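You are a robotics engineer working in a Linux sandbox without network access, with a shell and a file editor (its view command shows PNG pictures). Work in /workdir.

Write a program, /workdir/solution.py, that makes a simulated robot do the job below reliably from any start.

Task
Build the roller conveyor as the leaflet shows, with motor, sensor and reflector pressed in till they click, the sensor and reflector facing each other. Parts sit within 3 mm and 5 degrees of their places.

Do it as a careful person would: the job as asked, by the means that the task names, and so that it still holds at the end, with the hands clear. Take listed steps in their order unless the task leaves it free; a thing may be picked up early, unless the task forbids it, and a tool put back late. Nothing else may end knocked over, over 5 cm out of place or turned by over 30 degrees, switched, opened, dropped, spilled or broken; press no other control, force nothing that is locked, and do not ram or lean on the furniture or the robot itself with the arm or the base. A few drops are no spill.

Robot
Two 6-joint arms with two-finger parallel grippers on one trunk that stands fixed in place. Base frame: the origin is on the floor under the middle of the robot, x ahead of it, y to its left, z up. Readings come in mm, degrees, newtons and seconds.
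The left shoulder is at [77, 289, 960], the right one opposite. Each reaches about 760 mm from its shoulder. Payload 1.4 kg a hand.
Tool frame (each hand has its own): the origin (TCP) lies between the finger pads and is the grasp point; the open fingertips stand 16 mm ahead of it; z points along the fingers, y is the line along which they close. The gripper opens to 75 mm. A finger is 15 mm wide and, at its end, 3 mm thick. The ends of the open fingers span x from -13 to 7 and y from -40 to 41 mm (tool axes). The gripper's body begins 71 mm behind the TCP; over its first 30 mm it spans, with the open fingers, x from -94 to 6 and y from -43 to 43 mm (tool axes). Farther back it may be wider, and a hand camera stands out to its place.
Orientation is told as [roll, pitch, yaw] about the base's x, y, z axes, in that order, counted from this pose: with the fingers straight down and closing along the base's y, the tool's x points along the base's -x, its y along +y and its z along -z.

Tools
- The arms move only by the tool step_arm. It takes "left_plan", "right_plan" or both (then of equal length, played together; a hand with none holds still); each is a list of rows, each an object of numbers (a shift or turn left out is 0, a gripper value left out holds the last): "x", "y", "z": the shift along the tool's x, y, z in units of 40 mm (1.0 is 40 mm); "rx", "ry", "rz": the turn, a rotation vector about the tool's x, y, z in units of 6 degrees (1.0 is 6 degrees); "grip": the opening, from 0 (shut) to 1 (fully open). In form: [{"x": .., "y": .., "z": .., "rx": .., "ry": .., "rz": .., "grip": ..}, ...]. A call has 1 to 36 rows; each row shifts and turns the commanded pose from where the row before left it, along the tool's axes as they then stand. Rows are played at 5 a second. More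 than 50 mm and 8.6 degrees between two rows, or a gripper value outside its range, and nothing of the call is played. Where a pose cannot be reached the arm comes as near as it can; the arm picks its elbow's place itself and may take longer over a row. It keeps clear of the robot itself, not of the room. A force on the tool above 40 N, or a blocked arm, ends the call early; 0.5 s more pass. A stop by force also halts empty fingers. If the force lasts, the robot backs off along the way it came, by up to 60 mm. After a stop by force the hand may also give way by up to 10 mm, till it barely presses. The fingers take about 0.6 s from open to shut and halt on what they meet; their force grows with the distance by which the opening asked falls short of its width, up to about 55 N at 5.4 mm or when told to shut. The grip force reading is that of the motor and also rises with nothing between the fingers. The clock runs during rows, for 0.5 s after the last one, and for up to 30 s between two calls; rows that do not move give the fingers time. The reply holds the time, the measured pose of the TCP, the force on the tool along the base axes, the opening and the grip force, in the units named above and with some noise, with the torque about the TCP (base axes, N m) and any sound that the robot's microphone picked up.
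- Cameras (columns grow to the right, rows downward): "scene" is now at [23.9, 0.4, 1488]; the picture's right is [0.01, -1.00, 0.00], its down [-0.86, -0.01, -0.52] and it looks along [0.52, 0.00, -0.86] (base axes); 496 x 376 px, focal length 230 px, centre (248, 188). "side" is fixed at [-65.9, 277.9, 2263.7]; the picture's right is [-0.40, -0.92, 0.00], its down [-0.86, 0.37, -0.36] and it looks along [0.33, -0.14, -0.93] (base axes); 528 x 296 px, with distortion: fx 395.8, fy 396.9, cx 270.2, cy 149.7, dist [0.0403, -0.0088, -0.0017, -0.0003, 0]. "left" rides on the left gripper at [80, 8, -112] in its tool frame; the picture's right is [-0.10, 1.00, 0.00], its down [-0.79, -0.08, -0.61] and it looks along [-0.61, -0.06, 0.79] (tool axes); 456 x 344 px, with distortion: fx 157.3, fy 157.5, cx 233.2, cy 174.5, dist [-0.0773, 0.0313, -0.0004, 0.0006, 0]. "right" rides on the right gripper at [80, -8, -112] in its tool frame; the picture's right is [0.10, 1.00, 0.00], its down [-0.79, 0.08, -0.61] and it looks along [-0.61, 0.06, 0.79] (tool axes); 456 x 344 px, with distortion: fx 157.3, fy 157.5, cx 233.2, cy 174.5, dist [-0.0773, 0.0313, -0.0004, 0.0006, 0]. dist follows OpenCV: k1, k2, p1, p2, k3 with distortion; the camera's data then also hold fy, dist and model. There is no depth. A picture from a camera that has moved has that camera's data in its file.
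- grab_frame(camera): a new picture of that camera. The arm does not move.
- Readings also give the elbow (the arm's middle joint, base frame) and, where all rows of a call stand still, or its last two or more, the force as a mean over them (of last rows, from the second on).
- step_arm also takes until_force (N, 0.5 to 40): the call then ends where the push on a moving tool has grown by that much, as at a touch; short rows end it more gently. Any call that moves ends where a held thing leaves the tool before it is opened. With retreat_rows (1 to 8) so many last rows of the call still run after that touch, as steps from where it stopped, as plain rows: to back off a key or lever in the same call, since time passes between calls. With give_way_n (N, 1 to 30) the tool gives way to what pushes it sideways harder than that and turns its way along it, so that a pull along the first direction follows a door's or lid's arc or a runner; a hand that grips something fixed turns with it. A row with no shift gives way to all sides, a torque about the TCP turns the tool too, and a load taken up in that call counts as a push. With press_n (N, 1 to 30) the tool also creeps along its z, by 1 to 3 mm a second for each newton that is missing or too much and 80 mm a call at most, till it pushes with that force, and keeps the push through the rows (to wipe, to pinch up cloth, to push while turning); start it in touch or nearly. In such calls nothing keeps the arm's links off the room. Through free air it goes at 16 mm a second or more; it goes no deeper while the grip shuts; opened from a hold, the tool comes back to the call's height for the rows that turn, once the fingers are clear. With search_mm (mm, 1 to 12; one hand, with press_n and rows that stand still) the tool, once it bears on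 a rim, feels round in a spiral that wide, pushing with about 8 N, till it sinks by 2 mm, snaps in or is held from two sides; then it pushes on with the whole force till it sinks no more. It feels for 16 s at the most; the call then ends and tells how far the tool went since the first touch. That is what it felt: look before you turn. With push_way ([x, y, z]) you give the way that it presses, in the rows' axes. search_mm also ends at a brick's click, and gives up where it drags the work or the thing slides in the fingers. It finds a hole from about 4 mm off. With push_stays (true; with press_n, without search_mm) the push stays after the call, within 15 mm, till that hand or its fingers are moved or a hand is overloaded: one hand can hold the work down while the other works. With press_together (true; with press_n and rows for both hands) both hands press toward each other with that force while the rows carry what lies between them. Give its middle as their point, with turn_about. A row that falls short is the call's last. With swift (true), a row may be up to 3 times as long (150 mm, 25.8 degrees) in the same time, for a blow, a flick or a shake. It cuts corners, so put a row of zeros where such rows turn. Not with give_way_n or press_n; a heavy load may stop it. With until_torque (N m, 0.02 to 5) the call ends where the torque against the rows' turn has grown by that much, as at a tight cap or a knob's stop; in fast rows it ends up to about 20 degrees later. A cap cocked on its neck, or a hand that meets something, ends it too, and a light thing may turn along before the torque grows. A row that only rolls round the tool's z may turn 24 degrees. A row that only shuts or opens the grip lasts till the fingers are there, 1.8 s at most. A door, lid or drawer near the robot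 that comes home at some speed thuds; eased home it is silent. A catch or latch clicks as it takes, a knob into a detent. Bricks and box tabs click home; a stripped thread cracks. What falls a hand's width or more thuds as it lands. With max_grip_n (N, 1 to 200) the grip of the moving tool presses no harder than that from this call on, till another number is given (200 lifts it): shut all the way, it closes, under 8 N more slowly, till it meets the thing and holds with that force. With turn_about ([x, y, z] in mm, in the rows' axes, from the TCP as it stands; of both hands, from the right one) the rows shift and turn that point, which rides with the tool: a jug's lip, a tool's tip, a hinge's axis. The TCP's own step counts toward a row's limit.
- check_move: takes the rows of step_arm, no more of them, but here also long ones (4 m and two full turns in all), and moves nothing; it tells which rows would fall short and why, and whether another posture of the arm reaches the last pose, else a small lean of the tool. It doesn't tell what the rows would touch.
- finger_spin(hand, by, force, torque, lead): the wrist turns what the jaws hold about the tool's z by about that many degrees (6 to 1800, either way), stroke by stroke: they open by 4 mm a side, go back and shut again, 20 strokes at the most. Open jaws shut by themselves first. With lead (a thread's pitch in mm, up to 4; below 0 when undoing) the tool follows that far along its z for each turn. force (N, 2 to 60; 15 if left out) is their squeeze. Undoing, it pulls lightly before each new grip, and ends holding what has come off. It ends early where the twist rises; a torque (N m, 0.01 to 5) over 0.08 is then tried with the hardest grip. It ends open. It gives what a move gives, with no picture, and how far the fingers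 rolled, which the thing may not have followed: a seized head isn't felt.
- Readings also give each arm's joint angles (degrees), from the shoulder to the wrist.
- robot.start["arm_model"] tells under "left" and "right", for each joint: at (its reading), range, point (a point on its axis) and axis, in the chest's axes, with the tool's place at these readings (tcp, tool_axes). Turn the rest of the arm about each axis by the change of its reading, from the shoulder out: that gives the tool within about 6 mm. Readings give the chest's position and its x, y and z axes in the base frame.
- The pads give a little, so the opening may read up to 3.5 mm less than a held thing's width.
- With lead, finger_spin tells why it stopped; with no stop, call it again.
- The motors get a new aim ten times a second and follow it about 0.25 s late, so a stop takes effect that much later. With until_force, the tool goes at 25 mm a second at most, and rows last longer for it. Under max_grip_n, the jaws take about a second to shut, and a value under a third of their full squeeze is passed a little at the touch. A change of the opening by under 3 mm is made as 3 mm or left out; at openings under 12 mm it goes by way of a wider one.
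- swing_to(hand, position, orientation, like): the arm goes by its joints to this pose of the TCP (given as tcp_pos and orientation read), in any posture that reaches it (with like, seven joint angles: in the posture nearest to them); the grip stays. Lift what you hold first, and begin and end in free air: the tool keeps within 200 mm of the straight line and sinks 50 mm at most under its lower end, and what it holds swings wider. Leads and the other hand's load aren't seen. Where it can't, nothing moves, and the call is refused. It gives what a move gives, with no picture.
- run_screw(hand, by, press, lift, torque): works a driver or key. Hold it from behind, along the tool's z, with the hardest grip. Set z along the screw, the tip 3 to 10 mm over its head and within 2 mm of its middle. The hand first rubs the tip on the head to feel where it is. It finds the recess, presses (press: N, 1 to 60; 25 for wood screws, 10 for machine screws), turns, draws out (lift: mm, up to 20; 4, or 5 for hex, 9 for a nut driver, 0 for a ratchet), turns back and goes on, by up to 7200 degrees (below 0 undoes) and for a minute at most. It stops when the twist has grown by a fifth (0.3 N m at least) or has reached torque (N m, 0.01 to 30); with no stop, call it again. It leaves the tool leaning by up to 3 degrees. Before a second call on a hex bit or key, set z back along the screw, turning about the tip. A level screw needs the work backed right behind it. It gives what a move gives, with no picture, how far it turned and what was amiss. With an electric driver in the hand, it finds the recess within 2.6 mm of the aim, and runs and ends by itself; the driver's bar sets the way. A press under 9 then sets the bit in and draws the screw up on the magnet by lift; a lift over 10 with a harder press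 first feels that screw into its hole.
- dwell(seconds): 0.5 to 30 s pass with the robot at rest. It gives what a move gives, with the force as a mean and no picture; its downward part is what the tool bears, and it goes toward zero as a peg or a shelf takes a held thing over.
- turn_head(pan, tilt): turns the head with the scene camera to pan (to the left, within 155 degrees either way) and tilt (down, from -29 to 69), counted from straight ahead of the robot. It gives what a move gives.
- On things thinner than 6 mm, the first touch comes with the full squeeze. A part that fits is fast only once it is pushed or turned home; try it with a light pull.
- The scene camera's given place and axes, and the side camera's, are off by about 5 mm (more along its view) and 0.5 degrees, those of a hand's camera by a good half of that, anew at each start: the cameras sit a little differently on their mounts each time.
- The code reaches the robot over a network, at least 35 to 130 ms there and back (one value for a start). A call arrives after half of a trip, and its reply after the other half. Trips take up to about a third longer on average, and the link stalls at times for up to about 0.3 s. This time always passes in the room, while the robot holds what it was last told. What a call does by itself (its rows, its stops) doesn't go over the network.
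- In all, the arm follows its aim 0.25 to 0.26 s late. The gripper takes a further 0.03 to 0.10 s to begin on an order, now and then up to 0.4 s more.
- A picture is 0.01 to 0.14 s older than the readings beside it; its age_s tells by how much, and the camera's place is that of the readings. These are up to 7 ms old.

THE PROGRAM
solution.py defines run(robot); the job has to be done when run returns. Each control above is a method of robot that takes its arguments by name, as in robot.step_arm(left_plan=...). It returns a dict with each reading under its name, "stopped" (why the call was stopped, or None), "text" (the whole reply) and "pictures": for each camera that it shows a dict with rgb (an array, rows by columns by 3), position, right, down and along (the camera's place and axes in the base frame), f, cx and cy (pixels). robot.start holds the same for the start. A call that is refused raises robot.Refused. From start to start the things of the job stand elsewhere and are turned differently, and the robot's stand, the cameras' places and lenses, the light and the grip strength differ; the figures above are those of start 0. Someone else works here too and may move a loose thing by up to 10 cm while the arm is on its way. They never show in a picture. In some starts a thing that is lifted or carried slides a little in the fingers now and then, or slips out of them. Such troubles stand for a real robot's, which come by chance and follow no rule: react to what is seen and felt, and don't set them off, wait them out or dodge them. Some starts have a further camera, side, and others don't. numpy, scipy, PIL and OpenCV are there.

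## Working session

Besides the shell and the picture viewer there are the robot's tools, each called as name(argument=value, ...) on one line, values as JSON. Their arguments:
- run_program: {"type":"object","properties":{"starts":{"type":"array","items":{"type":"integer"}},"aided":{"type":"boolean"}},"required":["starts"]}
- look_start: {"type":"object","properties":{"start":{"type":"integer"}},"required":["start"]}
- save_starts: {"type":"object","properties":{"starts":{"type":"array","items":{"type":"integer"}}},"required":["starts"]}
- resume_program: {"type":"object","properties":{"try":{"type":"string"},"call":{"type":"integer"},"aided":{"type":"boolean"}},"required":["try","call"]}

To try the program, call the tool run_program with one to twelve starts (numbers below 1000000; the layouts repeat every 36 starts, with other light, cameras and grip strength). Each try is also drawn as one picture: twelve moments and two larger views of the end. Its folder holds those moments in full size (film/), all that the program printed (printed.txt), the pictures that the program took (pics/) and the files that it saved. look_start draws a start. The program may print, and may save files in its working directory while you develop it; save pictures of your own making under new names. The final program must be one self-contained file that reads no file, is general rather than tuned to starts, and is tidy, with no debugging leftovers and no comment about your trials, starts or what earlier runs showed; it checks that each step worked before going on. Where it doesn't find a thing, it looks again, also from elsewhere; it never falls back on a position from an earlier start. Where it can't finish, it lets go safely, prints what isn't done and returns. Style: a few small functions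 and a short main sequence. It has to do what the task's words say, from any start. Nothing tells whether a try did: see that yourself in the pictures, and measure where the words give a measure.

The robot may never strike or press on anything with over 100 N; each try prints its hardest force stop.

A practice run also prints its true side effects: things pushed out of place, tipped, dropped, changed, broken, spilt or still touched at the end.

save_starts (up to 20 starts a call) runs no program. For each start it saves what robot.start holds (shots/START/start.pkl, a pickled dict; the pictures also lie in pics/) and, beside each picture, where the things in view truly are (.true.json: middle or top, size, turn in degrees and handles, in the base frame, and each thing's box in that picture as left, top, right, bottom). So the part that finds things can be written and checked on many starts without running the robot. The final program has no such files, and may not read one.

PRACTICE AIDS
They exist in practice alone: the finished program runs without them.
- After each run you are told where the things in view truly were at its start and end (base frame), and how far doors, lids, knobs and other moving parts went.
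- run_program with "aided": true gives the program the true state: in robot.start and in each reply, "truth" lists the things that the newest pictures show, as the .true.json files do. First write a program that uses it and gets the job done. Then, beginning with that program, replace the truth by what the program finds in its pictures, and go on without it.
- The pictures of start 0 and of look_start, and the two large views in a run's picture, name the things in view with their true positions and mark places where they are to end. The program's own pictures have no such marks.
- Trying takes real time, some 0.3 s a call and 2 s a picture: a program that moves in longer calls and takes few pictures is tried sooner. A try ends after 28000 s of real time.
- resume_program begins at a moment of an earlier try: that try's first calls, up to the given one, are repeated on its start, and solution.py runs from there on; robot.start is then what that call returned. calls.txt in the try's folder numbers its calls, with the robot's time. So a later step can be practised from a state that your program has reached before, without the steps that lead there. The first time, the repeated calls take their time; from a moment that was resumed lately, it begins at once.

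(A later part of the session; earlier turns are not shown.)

```bash
cd /workdir; cat src/p1_base.py src/p3_shapes.py src/p4_plan.py
```

```text
"""Build the roller conveyor of the leaflet with two arms and their hand cameras."""
import contextlib
import copy
import itertools
import re
from collections import namedtuple

import cv2
import numpy as np
from numpy.linalg import inv, norm

cv2.setNumThreads(1)

TABLE = 740.0
DOWN = np.diag([-1.0, 1.0, -1.0, 1.0])     # tool axes with the fingers straight down


class Trouble(Exception):
    """A step did not work."""


# ---------------------------------------------------------------- poses (4 x 4, mm and degrees)

def shift(x=0.0, y=0.0, z=0.0):
    x, y, z = np.broadcast_arrays(x, y, z)
    T = np.tile(np.eye(4), x.shape + (1, 1))
    T[..., :3, 3] = np.stack([x, y, z], -1)
    return T


def turn(axis, degrees):
    a = np.radians(degrees)
    i, j = ('xyz'.index(axis) + 1) % 3, ('xyz'.index(axis) + 2) % 3
    T = np.tile(np.eye(4), np.shape(a) + (1, 1))
    T[..., i, i] = T[..., j, j] = np.cos(a)
    T[..., j, i], T[..., i, j] = np.sin(a), -np.sin(a)
    return T


def flat(x, y, z, yaw):
    return shift(x, y, z) @ turn('z', yaw)


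def twist(v):
    """The pose of a small motion: shift in mm, rotation vector in radians."""
    T = shift(*v[:3])
    T[:3, :3] = cv2.Rodrigues(np.array(v[3:], float))[0]
    return T


def untwist(T):
    return np.r_[T[:3, 3], cv2.Rodrigues(np.ascontiguousarray(T[:3, :3]))[0].ravel()]


def apply(T, points):
    return points @ np.swapaxes(T[..., :3, :3], -1, -2) + T[..., None, :3, 3]


def yaw_of(T):
    return np.degrees(np.arctan2(T[..., 1, 0], T[..., 0, 0]))


def gap(A, B):
    """How far apart two poses are, in mm and in degrees."""
    d = untwist(inv(A) @ B)
    return norm(d[:3]), np.degrees(norm(d[3:]))


# ---------------------------------------------------------------- shapes of the things

class Solid:
    """A convex polygon drawn out along an axis."""

    def __init__(self, colour, polygon, low, high, axis=2, smooth=False):
        polygon = np.array(polygon, np.float32)
        polygon = polygon if cv2.contourArea(polygon, True) > 0 else polygon[::-1]
        e = np.eye(3)[axis]
        ring = polygon @ np.eye(3)[[(axis + 1) % 3, (axis + 2) % 3]]
        A, B = ring + low * e, ring + high * e
        N = np.cross(np.roll(ring, -1, 0) - ring, e)
        N /= norm(N, axis=1)[:, None]
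        self.colour, self.corners, self.axis = colour, np.r_[A, B], e
        self.planes = np.r_[np.c_[N, (N * A).sum(1)], [np.r_[e, high], np.r_[-e, -low]]]
        self.edges = []      # two ends, the normals of the two faces, whether it shows only as an outline
        for i in range(len(N)):
            self.edges += [(A[i - 1], A[i], N[i - 1], -e, False), (B[i - 1], B[i], N[i - 1], e, False),
                           (A[i], B[i], N[i - 1], N[i], smooth)]

    def holds(self, points, slack=0.0):
        return (points @ self.planes[:, :3].T - self.planes[:, 3]).max(1) < slack

    def patches(self, step):
        """Rows of [point, normal, area] spread over the faces."""
        for plane in self.planes:
            n = plane[:3]
            u = np.roll(self.axis, 1) if abs(n @ self.axis) > 0.5 else self.axis
            axes = np.array([u, np.cross(n, u)])
            face = self.corners[np.abs(self.corners @ n - plane[3]) < 1e-3] @ axes.T
            size = np.ptp(face, axis=0)
            counts = np.ceil(size / step).astype(int)
            cells = (np.array(list(np.ndindex(*counts))) + 0.5) * size / counts + face.min(0)
            for point in cells @ axes + n * plane[3]:
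                if self.holds(point[None], 1e-3)[0]:
                    yield np.r_[point, n, (size / counts).prod()]


def box(colour, x, y, z):
    """Each extent is a pair of bounds or a half width."""
    (x0, x1), (y0, y1) = [(-v, v) if np.isscalar(v) else v for v in (x, y)]
    return Solid(colour, [(x0, y0), (x1, y0), (x1, y1), (x0, y1)], *z)


def circle(a, b, radius, count):
    t = np.arange(count) * 2 * np.pi / count
    return np.c_[np.cos(t), np.sin(t)] * radius * (1 + (np.pi / count) ** 2 / 4) + (a, b)


def rod(colour, a, b, radius, low, high, axis=2, count=8):
    return Solid(colour, circle(a, b, radius, count), low, high, axis, smooth=True)


def socket(colour, x, y, outer, wall, z):
    (x0, x1), (y0, y1) = (x - outer[0], x + outer[0]), (y - outer[1], y + outer[1])
    return ([box(colour, (x0, x1), span, z) for span in ((y0, y0 + wall), (y1 - wall, y1))]
            + [box(colour, span, (y0 + wall, y1 - wall), z) for span in ((x0, x0 + wall), (x1 - wall, x1))])


def hole(x, y, z, radius):
    """The edges round a hole in a level face."""
    points, up = np.c_[circle(x, y, radius, 10), np.full(10, z)], np.array([0, 0, 1.0])
    return [(points[i - 1], points[i], up, up, False) for i in range(10)]


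class Shape:
    """Points along the edges and on the faces of some solids, to be compared with pictures."""

    def __init__(self, solids, marks=(), step=5.0):
        self.solids = solids
        self.corners = np.concatenate([s.corners for s in solids])
        self.middle = (self.corners.min(0) + self.corners.max(0)) / 2
        self.radius = norm(self.corners - self.middle, axis=1).max()
        rows = []
        for a, b, n1, n2, smooth in [e for s in solids for e in s.edges] + list(marks):
            length = norm(b - a)
            count = max(1, round(length / step))
            rows += [np.r_[a + (b - a) * (k + 0.5) / count, (b - a) / length, n1, n2, smooth, length / count]
                     for k in range(count)]
        rows = np.array(rows)
        P, t, n1, n2 = (rows[:, i:i + 3] for i in (0, 3, 6, 9))
        bend = (n1 * n2).sum(1)[:, None]
        across = [(m * bend - n) / np.sqrt(np.maximum(1 - bend ** 2, 1e-9)) for m, n in ((n1, n2), (n2, n1))]
        first, second = self.holds(P + 0.05 * (n1 + across[0])), self.holds(P + 0.05 * (n2 + across[1]))
        ahead = self.holds(P + 0.05 * (n1 + n2))
        keep = (~first & ~second & ~ahead) | ((first ^ second) & ahead & (rows[:, 12] == 0))
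        self.points, self.tangents, self.normals = P[keep], t[keep], np.stack([n1, n2])[:, keep]
        self.smooth, self.lengths, self.drawn = rows[keep, 12] > 0, rows[keep, 13], bend[keep, 0] > 0.999
        faces = [(row, s.colour) for s in solids for row in s.patches(step if step < 4 else 2 * step)]
        faces = [(row, colour) for row, colour in faces if not self.holds(row[None, :3] + 0.05 * row[3:6])[0]]
        self.patches, self.colours = np.array([f[0] for f in faces]), np.array([f[1] for f in faces])

    def holds(self, points):
        return np.any([s.holds(points) for s in self.solids], 0)

    def hides(self, eye, points, grow=-0.08):
        """Which points the solids hide from the eye, all in the shape's frame."""
        hidden = np.zeros(len(points), bool)
        for solid in self.solids:
            N, d = solid.planes[:, :3], solid.planes[:, 3:] + grow
            here, there = N @ points.T - d, (N @ eye)[:, None] - d
            t = here / (here - there + 1e-12)
            enter = np.where(here > 0, np.where(there > 0, 2, t), 0).max(0)
            hidden |= enter < np.where((here <= 0) & (there > 0), t, 1).min(0)
        return hidden


def bed_shape():
    solids = [box('slate', 140, 105, (-7.5, 0))]
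    solids += [rod('steel', x, y, 2.5, 0, 12.6) for x in (-80, 80) for y in (-61, 61)]
    solids += socket('red', 40, 88, (10.5, 10.5), 3, (0, 12.2)) + socket('blue', 40, -88, (10.5, 10.5), 3, (0, 12.2))
    return Shape(solids + socket('steel', -80, 0, (17.6, 23.7), 2.4, (0, 4.6)))


def frame_shape():
    cuts = [(-106, 2.4)] + [(x, 3.4) for x in SLOTS] + [(106, 2.4)]
    ends = [-120] + [x + s * w for x, w in cuts for s in (-1, 1)] + [120]
    teeth = [Solid('steel', [(42.7, a), (55.1, a), (58.3, a + 2), (58.3, b - 2), (55.1, b), (42.7, b)], -3, 3, axis=1)
             for a, b in zip(ends[::2], ends[1::2])]
    pins = [rod('steel', x, 0, 2.5, 58.3, 69.7) for x in (-60, 60)]
    return Shape([box('steel', 120, 3, (0, 42.7)), box('steel', 120, (3, 26), (0, 5))] + teeth + pins,
                 hole(-80, 15, 5, 3.6) + hole(80, 15, 5, 3.6))


def roller_shape(colour):
    return Shape([rod(colour, 0, 0, 11, -40.5, 40.5, axis=0, count=16)]
                 + [rod('steel', 0, 0, 2.5, *span, axis=0) for span in ((-52, -40.5), (40.5, 52))], step=4)


def motor_shape():
    return Shape([box('black', 20, 14, (0, 30)), box('steel', 11, 14.1, (8.6, 30.1)),
                  rod('orange', 0, 21, 13, 25, 37, axis=0, count=16)], step=3)


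def post_shape(*head):
    return Shape([box('steel', 7, 7, (0, 10)), box('steel', 12, 12, (10, 14)), box('steel', 7, 7, (14, 74)), *head], step=3)


def leaflet_shape():
    face = np.array([(0, 0), (265, 135), (264, 137), (-1, 2)])
    return Shape([Solid('paper', face, -210, 210, axis=1)], step=12)


def grasps(width, points, pitches, spins=(0, 180), facing=np.eye(4)):
    """Tool poses on a part, with the pads' middle at these (x, z), each with its width and its cost."""
    return [(facing @ shift(x, 0, z) @ turn('z', spin) @ turn('y', pitch) @ DOWN @ shift(z=-PAD), width,
             extra + (min(abs(pitch), 45) / 30) ** 2)
            for x, z, extra in points for spin in spins for pitch in pitches]


def give(leans, skews=(0,), lean_cost=1.0):
    """Leans and skews of the hand which a part follows as the fingers shut, cheapest first, with their cost."""
    return sorted([(lean, skew, lean_cost * (lean / 12) ** 2 + (skew / 12) ** 2 + bool(lean or skew))
                   for lean in leans for skew in skews], key=lambda option: option[2])


def tipped(degrees, half_width):
    """A part's pose on one of its long bottom edges, from which it falls flat, and the cost of that."""
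    edge = shift(y=-np.sign(degrees) * half_width)
    return edge @ turn('x', degrees) @ inv(edge), (degrees / 15) ** 2


class Kind:
    """What all things of one sort share. Parts lie along their x; posts face along it."""

    def __init__(self, name, shape, bulk, grips=(), slack=give([0]), rests=(np.eye(4),), tips=(), half_turn=False):
        self.name, self.shape, self.slack, self.rests, self.half_turn = name, shape, slack, rests, half_turn
        self.tips = [(np.eye(4), 0), *tips]
        self.twins = [np.eye(4)] + [turn('z', 180)] * (not half_turn)      # turns after which it looks much the same
        self.marking = ()                        # the light and the dark colour that tell these apart
        self.bulk = np.array(bulk, float)        # rounded boxes: middle, half size, radius
        self.balls = np.c_[shape.points[::4], np.zeros(len(shape.points[::4]))]
        self.grips, self.widths, self.costs = [np.array(v) for v in zip(*grips)] or [None] * 3


MOUNT_POSE = shift(z=820)
PAD = 8.0                                        # the pads' middle lies this far ahead of the TCP
SLOTS = [-80, -40, 0, 40, 80]
PITCHES = [-50, -42, -34, -26, -18, -9, 0, 12, 24, 34]
ALL_ROUND = range(-180, 180, 9)
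LEANS, SKEWS = [0, -10, 10, -20, 20, -30, 30], [0, -15, 15, -30, 30]
STEEP_PITCHES = [-66, -58] + PITCHES + [44]
POST_BULK = [(0, 0, 37, 7, 7, 37, 0), (0, 0, 12, 12, 12, 2, 0)]

BED = Kind('bed', bed_shape(), [(0, 0, -15, 140, 105, 15, 0), (40, 88, 6, 10.5, 10.5, 6, 0),
                                (40, -88, 6, 10.5, 10.5, 6, 0), (-80, 0, 2, 17.6, 23.7, 2.6, 0)]
           + [(x, y, 6, 0, 0, 6, 2.5) for x in (-80, 80) for y in (-61, 61)], rests=[shift(z=11.3)])
LEAFLET = Kind('leaflet', leaflet_shape(), [(100 + z / 4, 0, z + 13, 100 - z / 4, 212, 14, 0) for z in range(0, 260, 27)])
MOUNT = Kind('mount', Shape([box('black', 160, 430, (0, 70))], step=60), [(0, 0, 35, 165, 430, 38, 0)])
CRADLE = Kind('cradle', Shape([box('wood', 115, 35, (0, 9))], step=7), [(0, 0, 6, 115, 35, 6.5, 0)], half_turn=True)
STAND = Kind('stand', Shape([box('wood', 60, 25, (0, 8))]), [(0, 0, 4, 60, 25, 4, 0), (0, 0, 9, 44, 12, 9, 0)],
             half_turn=True)
FRAME = Kind('side frame', frame_shape(),
             [(0, 0, 29.5, 120, 3, 29.5, 0), (0, 14.5, 2.5, 120, 11.5, 2.5, 0)]
             + [(x, 0, 63, 0, 0, 4.5, 2.5) for x in (-60, 60)],
             grasps(6, [(x, 40, (x / 40) ** 2) for x in (0, -20, 20, -55, 55, -95, 95)], PITCHES), give(LEANS, SKEWS))
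RAIL = Kind('guide rail', Shape([box('yellow', 95, 7, (0, 16))], hole(-60, 0, 16, 3) + hole(60, 0, 16, 3)),
            [(0, 0, 8, 95, 7, 8, 0)],
            grasps(14, [(x, z, (x / 30) ** 2 + 2 * (z > 11)) for x in (0, -30, 30, -70, 70) for z in (11, 14)], PITCHES),
            give(LEANS, SKEWS), half_turn=True)
ROLLER, DRIVE_ROLLER = (
    Kind(name, roller_shape(colour), [(0, 0, 0, 34, 0, 0, 11), (0, 0, 0, 50, 0, 0, 2.5)],
         grasps(22, [(x, z, (x / 15) ** 2 + (z / 3) ** 2) for x in (0, -25, 25) for z in (0, 2.5, 4.5)], PITCHES),
         give(LEANS, SKEWS + [-45, 45], 0.5), [shift(z=11)], [tipped(a, 0) for a in (-20, 20)], True)
    for name, colour in (('steel roller', 'steel'), ('drive roller', 'green')))
STOP = Kind('end stop', Shape([box('red', 56, 1.8, (14, 59.8)), box('red', 41.4, 7, (0, 14)),
                               box('black', 30, 5.5, (42, 60))], step=4),
            [(0, 0, 37, 56, 2, 23, 0), (0, 0, 7, 41.5, 7, 7, 0), (0, 0, 51, 30, 5.5, 9, 0)],
            grasps(11, [(x, 50, (x / 15) ** 2) for x in (0, -18, 18)], PITCHES), give(LEANS, SKEWS), half_turn=True)
MOTOR = Kind('motor', motor_shape(), [(0, 0, 15, 20, 14, 15, 0), (31, 0, 21, 3, 8, 8, 4)],
             grasps(28, [(0, 20, 0)], STEEP_PITCHES)
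             + grasps(57, [(0, 0, 1)], ALL_ROUND, facing=flat(8.5, 0, 19, 90))
             + [g for s in (-90, 90) for g in grasps(30, [(0, 3, 0)], STEEP_PITCHES, facing=shift(z=15) @ turn('x', s))],
             give(LEANS[:5], SKEWS), [np.eye(4), shift(z=31.7) @ turn('y', -5.1) @ turn('x', 180)]
             + [shift(z=14) @ turn('x', s) for s in (-90, 90)],
             [tipped(a, 14) for a in (-25, -12, 12, 25)])
SENSOR = Kind('sensor', post_shape(box('blue', 13, 10, (74, 104)), box('paper', (-9.3, 0.5), 2.9, (104, 104.2)),
                                   Solid('paper', [(0.5, -7.7), (11.4, 0), (0.5, 7.7)], 104, 104.2)),
              POST_BULK + [(1, 0, 89, 14, 10, 15, 0)],
              grasps(20, [(0, 88, 0)], STEEP_PITCHES) + grasps(14, [(0, 55, 1)], STEEP_PITCHES[:4], (0, 90, 180, 270))
              + grasps(27, [(0.5, 92, 1)], STEEP_PITCHES, (90, 270)), give([0, -6, 6]))
REFLECTOR = Kind('reflector', post_shape(box('black', 5, 14, (74, 104)), box('red', (5, 7), 13, (75, 103))),
                 POST_BULK + [(1, 0, 89, 6, 14, 15, 0)],
                 grasps(28, [(0, 88, 0.5)], STEEP_PITCHES) + grasps(14, [(0, 55, 1)], STEEP_PITCHES[:4], (0, 90, 180, 270))
                 + grasps(12, [(1, 88, 0)], STEEP_PITCHES, (90, 270)), give([0, -6, 6]))
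LEAFLET.twins, MOTOR.twins = [np.eye(4)], [shift(z=15) @ turn('x', a) @ shift(z=-15) for a in (0, 90, 180, 270)]
MOTOR.marking, SENSOR.marking, REFLECTOR.marking = ('steel', 'black'), ('paper', 'blue'), ('red', 'black')


class Thing:
    def __init__(self, kind, pose):
        self.kind, self.pose = kind, pose
        self.fitted = False
        self.sure = kind in (BED, LEAFLET, MOUNT)      # others have to be seen from near by first
        self.votes = 0.0         # for each of its twins, from close views
        self.failed = []         # grasps that did not work on it

    @property
    def middle(self):
        return apply(self.pose, self.kind.shape.middle[None])[0]

    def spots(self, count=12):
        """Some points spread over the thing."""
        points = self.kind.shape.points
        return apply(self.pose, points[np.linspace(0, len(points) - 1, count).astype(int)])


# ---------------------------------------------------------------- where a hand can go

Bulk = namedtuple('Bulk', 'bulk')
FINGER = [(14.5, -7, 3), (8, -12, 4.3), (0, -16, 5.7), (-11, -24, 7.7), (-23, -35, 12.5), (-36, -49, 18), (-48, -72, 23)]
SWEPT = 6.0                                      # room, in mm, that the bulky parts of an arm keep


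def finger_balls(opening):
    """Balls [x, y, z, radius] that fill the fingers; FINGER holds their z, back edge and thickness."""
    balls = np.array([(x, side, z, thick / 2) for z, back, thick in FINGER for side in (-1, 1)
                      for x in np.linspace(back + thick / 2, 5.5 - thick / 2, int((5 - back) / max(thick, 7)) + 2)])
    balls = np.tile(balls, np.shape(opening) + (1, 1))
    balls[..., 1] *= np.expand_dims(opening, -1) / 2 + balls[..., 3]
    return balls


BODY_BALLS = np.array([(x, y, z, 13) for x in range(-84, 0, 20) for y in (-32, -11, 11, 32) for z in (-68, -92)]
                      + [(80, 0, -112, 20), (55, 0, -120, 14), (30, 0, -120, 14), (-44, 0, -130, 45)], float)
BULKY = 7 + len(BODY_BALLS)                      # so many of an arm's balls are not its fingers'


def moved(T, balls):
    centres = apply(T, balls[..., :3])
    return np.concatenate([centres, np.broadcast_to(balls[..., 3:], centres.shape[:-1] + (1,))], -1)


def arm_balls(chain, q, opening):
    """Balls that fill the arm from the elbow to the fingertips."""
    F = chain.frames(q)
    links = [moved(F[..., 2, :, :], np.array([(x, 0, 60.0, 45) for x in range(60, 250, 45)])),
             moved(F[..., 4, :, :], np.array([(0, 0, 0.0, 42), (45, 0, 0, 38)])), moved(F[..., 6, :, :], BODY_BALLS)]
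    links = np.concatenate(links, -2) + [0, 0, 0, SWEPT]
    return np.concatenate([links, moved(F[..., 6, :, :], finger_balls(opening))], -2)


def clearance(balls, things, floor=TABLE):
    """The least gap from each set of balls to the table and these things, if it is under 60 mm."""
    P, r = balls[..., :3].reshape(-1, 3), balls[..., 3].ravel()
    gaps = np.minimum(P[:, 2] - floor - r, 60)
    for thing in things:
        local, bulk = apply(inv(thing.pose), P), thing.kind.bulk
        reach = (np.abs(bulk[:, :3]) + bulk[:, 3:6] + bulk[:, 6:]).max(0)
        near = np.flatnonzero((np.abs(local) - reach).max(1) - r < gaps)
        for box in bulk:
            d = np.abs(local[near] - box[:3]) - box[3:6]
            gaps[near] = np.minimum(gaps[near], norm(np.maximum(d, 0), axis=1) + np.minimum(d.max(1), 0) - box[6] - r[near])
    return gaps.reshape(balls.shape[:-1]).min(-1)


def screened(eyes, points, things):
    """The share of these points that the things' bulk hides from each eye."""
    hidden = np.zeros((len(eyes), len(points)), bool)
    for thing in things:
        a, b = apply(inv(thing.pose), eyes)[:, None], apply(inv(thing.pose), points)
        for box in thing.kind.bulk:
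            t = np.array([(box[:3] + side * (box[3:6] + 0.8 * box[6]) - a) / (b - a + 1e-9) for side in (-1, 1)])
            hidden |= np.maximum(t.min(0).max(-1), 0) < np.minimum(t.max(0).min(-1), 0.98)
    return hidden.mean(1)


GUARDED = np.array([(91, 9, -122, 20, 0), (0, 18, -57, 24, 1), (-36, 0, -52, 53, 0), (-80, 21, -78, 37, 0), (-79, 4, -64, 38, 1),
                    (-1, -4, 9, 25, 1), (1, 7, -29, 24, 1), (-52, 0, -125, 47, 0)], float)      # balls; some ride on a finger
KEEP_OUT = Thing(Bulk(np.array([(0, 0, 827, 147, 430, 27, 0)])), np.eye(4))


def off_mount(arm, q, openings):
    """The gap between a hand and the robot's mount by the robot's own reckoning. It refuses to close that."""
    balls = GUARDED[:, :4] + np.multiply.outer(np.outer(openings / 2, GUARDED[:, 4]), [0, 1, 0, 0])
    return clearance(moved(arm.model.pose(arm.as_read(q)), np.hstack([balls, balls * [1, -1, 1, 1]])), [KEEP_OUT], 0)


def strain(chain, q):
    """Grows as joints come near their limits or the arm gets straight; infinite beyond."""
    low = np.maximum(chain.low + 5, [-100, -35, -66, -180, -70, -180])
    room = np.minimum(q - low, np.minimum(chain.high - 5, [100, 100, 80, 0, 70, 180]) - q)
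    cost = np.maximum(1 - room / [18, 18, 21, 18, 18, 18], 0) ** 2 @ [4, 4, 24, 4, 4, 4] + (q[..., 5] / 120) ** 2 / 2
    return np.where((room > 0).all(-1), cost, np.inf)


def effort(arm, poses, openings, things, safety=0.8):
    """The cost of having the tool at these poses: strain, and nearness to things."""
    q = arm.chain.solve(poses).reshape(-1, 6)
    openings = np.broadcast_to(openings, poses.shape[:-2]).ravel()
    cost = strain(arm.chain, q)
    reached = np.flatnonzero(np.isfinite(cost))
    shaky = [t for t in things if t.kind in (FRAME, STOP, SENSOR, REFLECTOR) and not t.fitted]
    for some in np.split(reached, range(500, len(reached), 500)):
        balls = arm_balls(arm.chain, q[some], openings[some])
        gaps = clearance(balls, things) - safety
        cost[some] += np.where(gaps > -3, 3 * np.maximum(1 - gaps / 4.2, 0) ** 2 - 12 * np.minimum(gaps, 0), np.inf)
        some, bulky = some[gaps > -3], balls[gaps > -3, :BULKY]
        cost[some] += 12 * np.maximum(1 - clearance(np.hstack([bulky, bulky + [0, 0, 25, 0]]), shaky, 0) / 22, 0) ** 2
        some = some[(bulky[..., 0] - bulky[..., 3]).min(1) < 230]
        cost[some] += 14 * np.maximum(1 - off_mount(arm, q[some], openings[some]) / 15, 0) ** 2
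    return cost.reshape(poses.shape[:-2])


# ---------------------------------------------------------------- which grasp takes a part to its place

REGRASP = 6.0                                    # the cost of setting a part down again

Take = namedtuple('Take', 'cost arm grasp tool opening')


def opened(width, margin):
    return np.minimum(width + 2 * margin, 75)


def best_take(arms, part, after, things):
    """The cheapest way to grasp the part, given what each arm and grasp will cost afterwards."""
    kind, best = part.kind, Take(np.inf, arms[0], 0, None, None)
    exact = part.pose @ kind.grips
    pads = exact @ shift(z=PAD)
    about = flat(*pads[:, :3, 3].T, np.degrees(np.arctan2(pads[:, 0, 1], -pads[:, 1, 1])))
    drawbacks = kind.costs + 8 * screened((exact @ shift(80, 0, -112))[:, :3, 3], part.spots(), things)
    np.add.at(drawbacks, part.failed, 3)
    for lean, skew, extra in kind.slack:
        tools = about @ turn('z', skew) @ turn('x', lean) @ inv(about) @ exact
        for (arm, later), (margin, penalty) in itertools.product(zip(arms, after), ((10, 0), (5, 1))):
            cost = later + drawbacks + extra + penalty
            worth = np.flatnonzero(cost < best.cost)
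            wide = opened(kind.widths[worth], margin + abs(skew) / 3 + abs(lean) / 5)
            cost = cost[worth] + effort(arm, tools[worth], wide, things + [part])
            if (cost < best.cost).any():
                i = cost.argmin()
                best = Take(cost[i], arm, worth[i], tools[worth[i]], wide[i])
    return best


def put_costs(arms, kind, places, things):
    """The cost of letting go at each of these poses of the part, by place, arm and grasp."""
    return np.stack([effort(arm, places[:, None] @ kind.grips, opened(kind.widths, 4), things) for arm in arms], 1)


def free_places(part, things, rim):
    """Poses in which the part could be set down: for each turn and each strip of the table, where there is most room."""
    x, y = np.moveaxis(np.mgrid[250:601:25, -475:575:25], 0, -1).reshape(-1, 7, 6, 2).swapaxes(0, 1).reshape(7, -1, 2).T
    planes, balls, places = Solid('table', rim[::20, :2], 0, 1).planes[:-2], part.kind.balls, [np.zeros((0, 4, 4))]
    rests = [r for r in part.kind.rests if r[2, 2] > 0.9 or r[2, 2] > part.pose[2, 2] - 0.5 and norm(r[2, :3] - part.pose[2, :3]) < 1.7]
    for rest, yaw in itertools.product(rests, range(0, 360, 30)):
        poses = flat(x, y, TABLE, yaw) @ rest
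        spread = moved(poses, balls[::len(balls) // 24])
        room = clearance(spread, things, 0)
        inside = (planes[:, 3] - apply(poses, balls[::len(balls) // 12, :3]) @ planes[:, :3].T).min((-1, -2))
        worth = np.where((room > 18) & (inside > 35), room + np.minimum(inside, 80) / 4 - np.hypot(x - 370, y) / 8, -np.inf)
        places.append(poses[worth.argmax(0), np.arange(7)][np.isfinite(worth.max(0))])
    return np.concatenate(places)


class Plan:
    """What it costs to bring a part to one of its seats, from each way of holding it."""

    def __init__(self, cell, part, seats, entry):
        self.arms, self.things, self.rim = cell.arms, cell.besides(part), cell.rim
        self.part, self.seats, self.entry = part, seats, entry
        grips, openings = part.kind.grips, opened(part.kind.widths, 4)
        self.seated = np.array([self.seating(arm, grips, openings).min(0) for arm in self.arms])

    def seating(self, arm, tools, openings, safety=0.8):
        """The cost of putting the part in, by seat and grasp."""
        poses = self.seats[:, None] @ tools
        above = arm.chain.solve(shift(z=self.entry) @ poses)
        loose = 4 * (openings > 50)      # held by its ends, a part may roll in the fingers
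        return effort(arm, poses, openings, self.things, safety) + strain(arm.chain, above) / 2 + loose

    def detours(self):
        """Poses for letting go over the table, the cost of going on from each, and the cost of that way by grasp."""
        kind, spots = self.part.kind, free_places(self.part, self.things, self.rim)
        again = put_costs(self.arms, kind, spots, self.things) + kind.costs + REGRASP
        places = np.concatenate([spots @ tip for tip, _ in kind.tips])
        extra = np.repeat([cost for _, cost in kind.tips], len(spots))
        puts, held = put_costs(self.arms, kind, places, self.things), np.inf
        for _ in range(3):
            onward = np.tile((again + np.minimum(held, self.seated)).min((1, 2)), len(kind.tips)) + extra
            held = (puts + onward[:, None, None]).min(0, initial=np.inf)
        return places, onward, held

    def take(self):
        """The grasp to begin with: one that also suits a seat, or else one that leads there by way of the table."""
        take = best_take(self.arms, self.part, self.seated, self.things)
        if take.cost > REGRASP + 3:
            take = best_take(self.arms, self.part, np.minimum(self.seated, self.detours()[2]), self.things)
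        return take
```

```bash
cd /workdir; cat src/p7_find.py src/p8_cell.py
```

```text
# ---------------------------------------------------------------- finding things on the table

COLOURS = {      # lightness and its spread, redness and greenness (all as against the table's), and how telling it is
    'table': (0, 0.1, 0, 0, 0), 'paper': (0.05, 0.2, -0.05, -0.01, 1), 'steel': (-0.4, 0.4, -0.04, -0.008, 0.5),
    'slate': (-0.7, 0.2, -0.09, -0.02, 3), 'black': (-1.4, 0.4, -0.05, -0.015, 0.8), 'wood': (-0.45, 0.3, 0.11, -0.01, 1),
    'yellow': (-0.35, 0.45, 0.28, 0.09, 1), 'red': (-0.9, 0.45, 0.35, -0.15, 1.5), 'orange': (-0.7, 0.45, 0.39, -0.07, 1.5),
    'green': (-0.7, 0.4, -0.14, 0.22, 3), 'blue': (-0.7, 0.45, -0.32, -0.09, 1.5)}
HOLDERS = CRADLE, STAND
WORK_AREA = np.array([(150, -620), (800, 680)])


def grid(area, step, z):
    x, y = np.meshgrid(*[np.arange(low, high, step) for low, high in area.T], indexing='ij')
    return np.dstack([x, y, 0 * x + z])


def table_colour(views):
    points = grid(WORK_AREA + [(80, 150), (-200, -150)], 20, TABLE).reshape(-1, 3)
    return np.median(np.concatenate([sample(v.rgb, v.pixels(points[unhidden(v, points, [])])) for v in views]), 0)


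def likeness(rgb, colour):
    """How like a colour these pixels are, from 0 to 1; they are given in units of the table's colour."""
    light, spread, redness, greenness, _ = COLOURS[colour]
    r, g, b = np.moveaxis(rgb, -1, 0)
    total, hue = r + g + b + 0.15, complex(redness, greenness)
    off = ((r - b + 1j * (g - (r + b) / 2)) / total - hue) * np.exp(-1j * np.angle(hue))
    along, across = off.real / (0.014 + 0.3 * abs(hue)), off.imag / (0.012 + 0.07 * abs(hue))
    return np.exp(-0.5 * (((np.log(total / 3.15) - light) / spread) ** 2 + along ** 2 + across ** 2))


def balance(view, table):
    """Give a view its colours in units of the table's, with broad light and shade evened out."""
    rgb = np.float32(view.rgb / table)
    grey = rgb.mean(2) + 1e-3
    bare = likeness(rgb / grey[..., None], 'table') * view.mask * np.minimum(grey, 1) ** 4
    shade = cv2.blur(bare * grey + 0.01, (41, 41)) / cv2.blur(bare + 0.01, (41, 41))
    view.tones = rgb / shade[..., None]


def evidence(view, pixels, feature):
    """For a colour: 1 where it shows, -1 on the bare table, else 0. For 'edge': the doubled direction of slopes."""
    if feature == 'edge':
        dx, dy = np.gradient(np.log(sample(view.light, pixels) @ np.ones(3, np.float32) + 12))
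        return (dx + 1j * dy) ** 2 / (dx * dx + dy * dy + 0.01)
    rgb = sample(view.tones, pixels)
    return np.log((likeness(rgb, feature) + 0.05) / (likeness(rgb, 'table') + 0.05)) / 3


def table_rim(view):
    """Points all round the table's top."""
    points = grid(WORK_AREA + [(-50, -150), (250, 150)], 6, TABLE)
    bare = np.uint8(likeness(sample(view.tones, view.pixels(points)), 'table') > 0.03)
    _, labels, stats, _ = cv2.connectedComponentsWithStats(cv2.erode(bare, np.ones((3, 3))))
    hull = cv2.convexHull(np.float32(points[labels == 1 + stats[1:, 4].argmax(), :2]))[:, 0]
    rim = np.linspace(hull, np.roll(hull, -1, 0), 20, axis=1).reshape(-1, 2)
    return np.c_[rim, np.full(len(rim), TABLE)]


def rivals(kind, things):
    """The things with which this kind cannot share a place: parts may lie on the wooden holders."""
    return [t for t in things if t.kind not in HOLDERS or kind in HOLDERS]


def unexplained(view, rim, things):
    """A mask of the pixels on the table that none of these things accounts for."""
    mask = cv2.fillPoly(0 * view.mask, [np.int32(view.pixels(rim))], 1) & view.mask
    for thing in things:
        for solid in thing.kind.shape.solids:
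            corners = apply(thing.pose, solid.corners)
            if apply(inv(view.pose), corners)[:, 2].min() > 10:
                view.outline(corners, mask, grow=1)
    return mask


def probes(shape, rest):
    """Rows of a point, the feature to look for there, and its weight."""
    def some(rows, count):
        return rows[np.random.default_rng(0).permutation(len(rows))[:count]]

    rows, shares = [], {c: COLOURS[c][4] for c in shape.colours}
    for colour, share in shares.items():
        points = some(shape.patches[shape.colours == colour, :3], 48 // len(shares))
        rows += [(point, colour, share / sum(shares.values()) / len(points)) for point in apply(rest, points)]
    edges = np.c_[apply(rest, shape.points), shape.tangents @ rest[:3, :3].T]
    edges = some(edges[np.abs(edges[:, 5]) < 0.1], 50)
    return rows + [(e[:3], 'edge', -complex(e[3], -e[4]) ** 2 * 1.2 / len(edges)) for e in edges]


def layer(views, masks, points, features):
    """Maps of the views' mean evidence for some features on a level grid of points."""
    maps, count = dict.fromkeys(features, 0), 1
    for view, mask in zip(views, masks):
        pixels = view.pixels(points)
        count += sample(view.mask, pixels, cv2.INTER_NEAREST)
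        for feature in features:
            maps[feature] += sample(mask, pixels, cv2.INTER_NEAREST) * evidence(view, pixels, feature)
    return {f: np.complex64(m / count) for f, m in maps.items()}


def proposals(views, kind, area, rim, things, count):
    """Try a kind of thing in every resting pose within an area; return the likeliest distinct poses."""
    radius, span = kind.shape.radius, 40 if kind is LEAFLET else 90 if kind.half_turn else 180
    step = max(4, radius / 28)
    margin = int(1.5 * norm(kind.shape.corners[:, :2], axis=1).max() / step) + int(kind.shape.corners.max() / step)
    spots, wide = grid(area, step, TABLE), grid(area + np.array([[-margin], [margin + 1]]) * step, step, TABLE)
    masks, found = [unexplained(view, rim, rivals(kind, things)) for view in views], []
    for rest in kind.rests:
        points, features, weights = (np.array(column) for column in zip(*probes(kind.shape, rest)))
        levels = np.round(points[:, 2] / (1.5 * step)) * 1.5 * step
        layers = {z: layer(views, masks, wide + [0, 0, z + 3], set(features[levels == z])) for z in set(levels)}
        for yaw in np.arange(-span, span, min(12, 80 * step / radius)):
            cells = np.round(apply(turn('z', yaw), points)[:, :2] / step).astype(int) + margin
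            turned = np.complex64(weights * np.exp(-2j * np.radians(yaw) * (features == 'edge')))
            total = sum(layers[z][feature][i:i + spots.shape[0], j:j + spots.shape[1]] * weight
                        for (i, j), z, feature, weight in zip(cells, levels, features, turned)).real.copy()
            peaks = np.flatnonzero(total == cv2.dilate(total, np.ones((5, 5))))
            found += [(total.flat[i], flat(*spots.reshape(-1, 3)[i], yaw) @ rest)
                      for i in peaks[np.argsort(-total.flat[peaks])[:4]]]
    chosen = []
    for _, pose in sorted(found, key=lambda f: -f[0]):
        if len(chosen) < count and all(distance(kind, pose, other) > 3 * step + 0.15 * radius for other in chosen):
            chosen.append(pose)
    return chosen


def distance(kind, A, B):
    """How far the corners of a thing move between two poses."""
    corners = kind.shape.corners
    return min(norm(apply(A @ turn('z', 180 * half), corners) - apply(B, corners), axis=1).max()
               for half in {0, kind.half_turn})


def rested(kind, pose, things):
    """The nearest pose in which a thing lies flat, on the table or on a wooden holder. On the bed it may lie anyhow."""
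    rest = min(kind.rests, key=lambda r: norm(r[2, :3] - pose[2, :3]))
    level = flat(0, 0, 0, yaw_of(pose @ inv(rest))) @ rest
    middle = apply(pose, kind.shape.middle[None])
    under = {t.kind for t in things if t.kind in (BED, *HOLDERS)
             and t.kind.shape.holds(apply(inv(t.pose), middle) * [1, 1, 0] + [0, 0, -1 if t.kind is BED else 1])[0]}
    if BED in under:
        return pose
    return shift(*(middle - apply(level, kind.shape.middle[None]))[0, :2], TABLE + 8 * bool(under)) @ level


def shown_patches(view, thing, others):
    """The pixels of the patches on a thing's faces, and how large each one shows."""
    patches = thing.kind.shape.patches
    points, normals = apply(thing.pose, patches[:, :3]), patches[:, 3:6] @ thing.pose[:3, :3].T
    areas = np.maximum(((view.pose[:3, 3] - points) * normals).sum(1), 0) * patches[:, 6]
    return view.pixels(points), areas * unhidden(view, points, [thing, *others]) + 1e-9


def colour_support(view, thing, others):
    """The mean evidence for a thing's colours where a view shows its faces."""
    (pixels, areas), colours = shown_patches(view, thing, others), thing.kind.shape.colours
    support = {c: evidence(view, pixels[colours == c], c) @ areas[colours == c] / (areas[colours == c].sum() + 1)
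               for c in np.unique(colours)}
    mean = np.average([0.35, *support.values()], weights=[0.7] + [COLOURS[colour][4] for colour in support]) - 0.35
    return max(mean, -0.15) if thing.kind is FRAME else mean      # a frame may mirror the table


def marking_support(view, thing, others):
    """How the red light from a thing's faces correlates with its marking."""
    if not thing.kind.marking:
        return 0
    (pixels, areas), colours = shown_patches(view, thing, others), thing.kind.shape.colours
    spread = np.cov(colours == thing.kind.marking[0], np.log(sample(view.light, pixels)[:, 0] + 2),
                    aweights=areas * np.isin(colours, thing.kind.marking))
    return spread[0, 1] / np.sqrt((spread[0, 0] + 0.002) * (spread[1, 1] + 0.05))


def examine(view, kind, pose, others):
    """Fit a resting thing to a view from about this pose; return it with a score from about 0 to 2."""
    thing = Thing(kind, rested(kind, pose, others))
    found = fit([view], [thing], shift(*thing.middle), (6, 6, 1.5, 0.5, 0.5, 500 / kind.shape.radius), COARSE[2:8], others)
    thing.pose = found.motion @ thing.pose
    crowded = clearance(moved(thing.pose, kind.balls), rivals(kind, others), 0) < -6
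    edges = visible_edges(view, [thing], others)
    shown = np.sqrt(edges.lengths @ edges.sizes / (kind.shape.lengths @ np.where(kind.shape.smooth, 0.1, 0.45)))
    return thing, (found.quality + colour_support(view, thing, others)) * shown - crowded


def scan(view, kind, pose, others):
    """Examine a pose, and others along the thing's length, of which its long edges tell nothing."""
    shifts = [x for x in (0, -8, 8, -16, 16, -24, 24, -40, 40) if abs(x) < kind.shape.radius / 3]
    found = [examine(view, kind, pose @ shift(x), others) for x in shifts]
    return found[np.argmax([score - 0.04 * bool(x) for (_, score), x in zip(found, shifts)])]


def judge(views, kind, pose, others):
    """Examine a pose in the three views that show it best."""
    points = apply(pose, kind.shape.points[::8])
    worth = np.array([unhidden(v, points, others).mean() * v.f[0] / norm(v.pose[:3, 3] - pose[:3, 3]) for v in views]) ** 2
    best = np.argsort(-worth)[:3]
    things, scores = zip(*[examine(views[i], kind, pose, others) for i in best])
    return things[np.argmax(scores * worth[best] ** 0.2)], np.average(scores, weights=worth[best] + 1e-9)


def find(views, kind, area, rim, others, count=4):
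    """The best match for a kind of thing within an area, and its score."""
    found = [judge(views, kind, pose, others) for pose in proposals(views, kind, area, rim, others, count)]
    best = max(found, key=lambda f: f[1])
    return max([best] + [judge(views, kind, best[0].pose @ twin, others) for twin in kind.twins[1:]], key=lambda f: f[1])


def orient(view, part, others):
    """Tell which way round a part lies, by this view and the earlier ones. Return whether that has changed."""
    twins = [scan(view, part.kind, part.pose @ twin, others) for twin in part.kind.twins]
    votes = part.votes + np.array([score + marking_support(view, thing, others) for thing, score in twins])
    note('twins', [t[1] for t in twins], [marking_support(view, t[0], others) for t in twins], list(votes))  #dbg
    best = votes.argmax()
    part.pose, part.votes = twins[best][0].pose if best else part.pose, np.roll(votes, -best)
    return best > 0


# ---------------------------------------------------------------- keeping track of the table

STOCK = {BED: 1, LEAFLET: 1, RAIL: 2, CRADLE: 1, STAND: 1, STOP: 1, SENSOR: 1, REFLECTOR: 1, FRAME: 2, ROLLER: 4,
         DRIVE_ROLLER: 1, MOTOR: 1}


AROUND = np.array([[-130], [130]])       # how far from its old place a thing is looked for first


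class Cell:
    """The arms, and all that is known to lie on the table."""

    def __init__(self, robot):
        self.robot, self.rim, self.mishaps = robot, None, 0
        self.arms = [Arm(robot, side) for side in ('left', 'right')]
        self.arms[0].partner, self.arms[1].partner = self.arms[::-1]
        self.things = [Thing(MOUNT, MOUNT_POSE)]

    @property
    def bed(self):
        return next(t for t in self.things if t.kind is BED)

    @property
    def assembly(self):
        return [t for t in self.things if t.kind is BED or t.fitted]

    def besides(self, *things):
        return [t for t in self.things if t not in things]

    def lacking(self):
        return [kind for kind, count in STOCK.items() if sum(t.kind is kind for t in self.things) < count]

    def use(self, arm=None):
        """Park every arm but this one."""
        for other in self.arms:
            if other is not arm and gap(other.pose, other.rest_pose())[0] > 40:
                other.travel(other.rest_pose(), self.things)
        return arm

    def look(self, arm):
        view = arm.look()
        balance(view, arm.table)
        return view

    def look_at(self, arm, points, distance, swivel=0, part=None):
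        """A view of some points from this arm or else the other, or None if neither has a way to get one."""
        for arm in arm, arm.partner:
            pose, cost = viewpoint(arm, points, distance, self.things, self.besides(part), swivel)
            if np.isfinite(cost):
                self.use(arm).travel(pose, self.things, 75)
                return self.look(arm)

    def overview(self, pan=0):
        self.use()
        self.robot.turn_head(pan=pan, tilt=60)
        view = View(self.robot.grab_frame(camera='scene')['pictures']['scene'])
        balance(view, table_colour([view]))
        self.rim = table_rim(view) if self.rim is None else self.rim
        return view

    def gather(self, views, demands, kinds=STOCK):
        """Add the lacking things that the views show, the clearest first. Return where others might lie."""
        hunches = {}
        for demand, kind in itertools.product(demands, kinds):
            while kind in self.lacking():
                thing, score = hunches[kind] = find(views, kind, WORK_AREA, self.rim, self.things)
                note('find', kind.name, demand, score, thing.middle, truth=thing)  #dbg
                if score < demand:
                    break
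                self.things.append(thing)
        return [thing.middle for thing, score in hunches.values() if 0.35 < score < demands[-1]]

    def blind_spots(self, views):
        """Points over the free table, the one that the views have shown least first."""
        points = grid(WORK_AREA + [(40, 80), (-60, -80)], 15, TABLE + 15).reshape(-1, 3)
        points = points[clearance(np.c_[points, np.zeros(len(points))][:, None], rivals(ROLLER, self.things), 0) > 10]
        seen = sum(unhidden(v, points, self.things) * (v.f[0] / norm(points - v.pose[:3, 3], axis=1)) ** 2 for v in views)
        near = np.exp(-(norm(points[:, None, :2] - points[None, :, :2], axis=2) / 30) ** 2)
        return points[np.argsort(-near @ (1 / (seen + 0.03)))]

    def complete(self):
        """Search the table, from ever new viewpoints, till every thing has been found and seen from near by."""
        views, tried, hunches = [], [], []
        while len(tried) < 20 and (self.lacking() or not all(t.sure for t in self.things)):
            if self.lacking() and not views:
                views = [self.overview()]
                hunches = self.gather(views, (0.8, 0.65))
            unsure = sorted((t for t in self.things if not t.sure), key=lambda t: -t.pose[1, 3])
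            if unsure:
                part, points = unsure[0], unsure[0].spots()
                part.sure = True
            else:
                spot = next(p for p in [*hunches, *self.blind_spots(views)] if all(norm(p - other) > 70 for other in tried))
                part, points = None, spot + np.c_[circle(0, 0, 25, 8), np.zeros(8)]
            tried.append(points.mean(0))
            view = self.look_at(self.arms[int(tried[-1][1] < 0)], points, 270, (0, 40, -40)[len(tried) % 3 * (not part)], part)
            note('spot', tried[-1], part and part.kind.name, view is not None)  #dbg
            if view:
                self.refresh(view, part)
                if views:
                    views.append(view)
                    hunches = self.gather([views[0], view], (0.7, 0.55))
        if set(self.lacking()) - set(HOLDERS):
            raise Trouble('not found: ' + ', '.join(kind.name for kind in self.lacking()))

    def refresh(self, view, part):
        """Measure a part, and the things that a view shows well. Those that have gone are looked for nearby."""
        for thing in sorted(self.besides(*self.assembly), key=lambda t: t is not part):
            kind, others = thing.kind, self.besides(thing)
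            shown = unhidden(view, apply(thing.pose, kind.shape.points[::4]), others).mean()
            far = norm(thing.middle - view.pose[:3, 3]) > 300 + kind.shape.radius
            if thing is not part and (kind in (MOUNT, LEAFLET) or far or shown < 0.7):
                continue
            found, score = (scan if thing is part else examine)(view, kind, thing.pose, others)
            if score < 0.6:
                nearby = find([view], kind, thing.middle[:2] + AROUND, self.rim, others)
                found, score = nearby if nearby[1] > max(score + 0.15, 0.6) else (found, score)
            note('refresh', kind.name, shown, score, distance(kind, thing.pose, found.pose), truth=found)  #dbg
            if distance(kind, thing.pose, found.pose) > 20:
                thing.votes = 0.0
            thing.pose, thing.sure = found.pose, thing.sure or score > 0.6
            if score < 0.4:
                self.things.remove(thing)
            elif thing is part:
                orient(view, part, others)

    def follow_bed(self):
        """If the bed has been moved, move all that is fitted along with it and return True."""
        view, assembly, before = self.overview(), self.assembly, self.bed.pose
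        found, score = find([view], BED, before[:2, 3] + AROUND, self.rim, self.besides(*assembly))
        note('follow', score, distance(BED, before, found.pose), truth=found)  #dbg
        if score < 0.55 or distance(BED, before, found.pose) < 7:
            return False
        for thing in assembly:
            thing.pose = found.pose @ inv(before) @ thing.pose
        return True


def get_to_know(cell):
    """Find the things from above, calibrate both arms on the bed, and search for what is still lacking."""
    for arm in cell.arms:
        arm.swing(arm.model.solve(arm.rest_pose()))
    for pan in (0, 15, -15):
        if set(cell.lacking()) & {BED, LEAFLET, SENSOR, REFLECTOR}:
            view = cell.overview(pan)
            cell.gather([view], (0.5,), (BED, LEAFLET))
            cell.gather([view], (0.8, 0.65))
    if set(cell.lacking()) & {BED, LEAFLET}:
        raise Trouble('the bed and the leaflet are not both in sight')
    for _ in range(3):
        learnt = [learn_arm(cell.use(arm), cell.bed, cell.things) for arm in cell.arms]
        cell.things[0].pose = cell.arms[0].chain.place @ inv(cell.arms[0].model.place) @ MOUNT_POSE
        if not cell.follow_bed() and all(learnt):
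            return
    raise Trouble("the hands' cameras do not find the bed")
```

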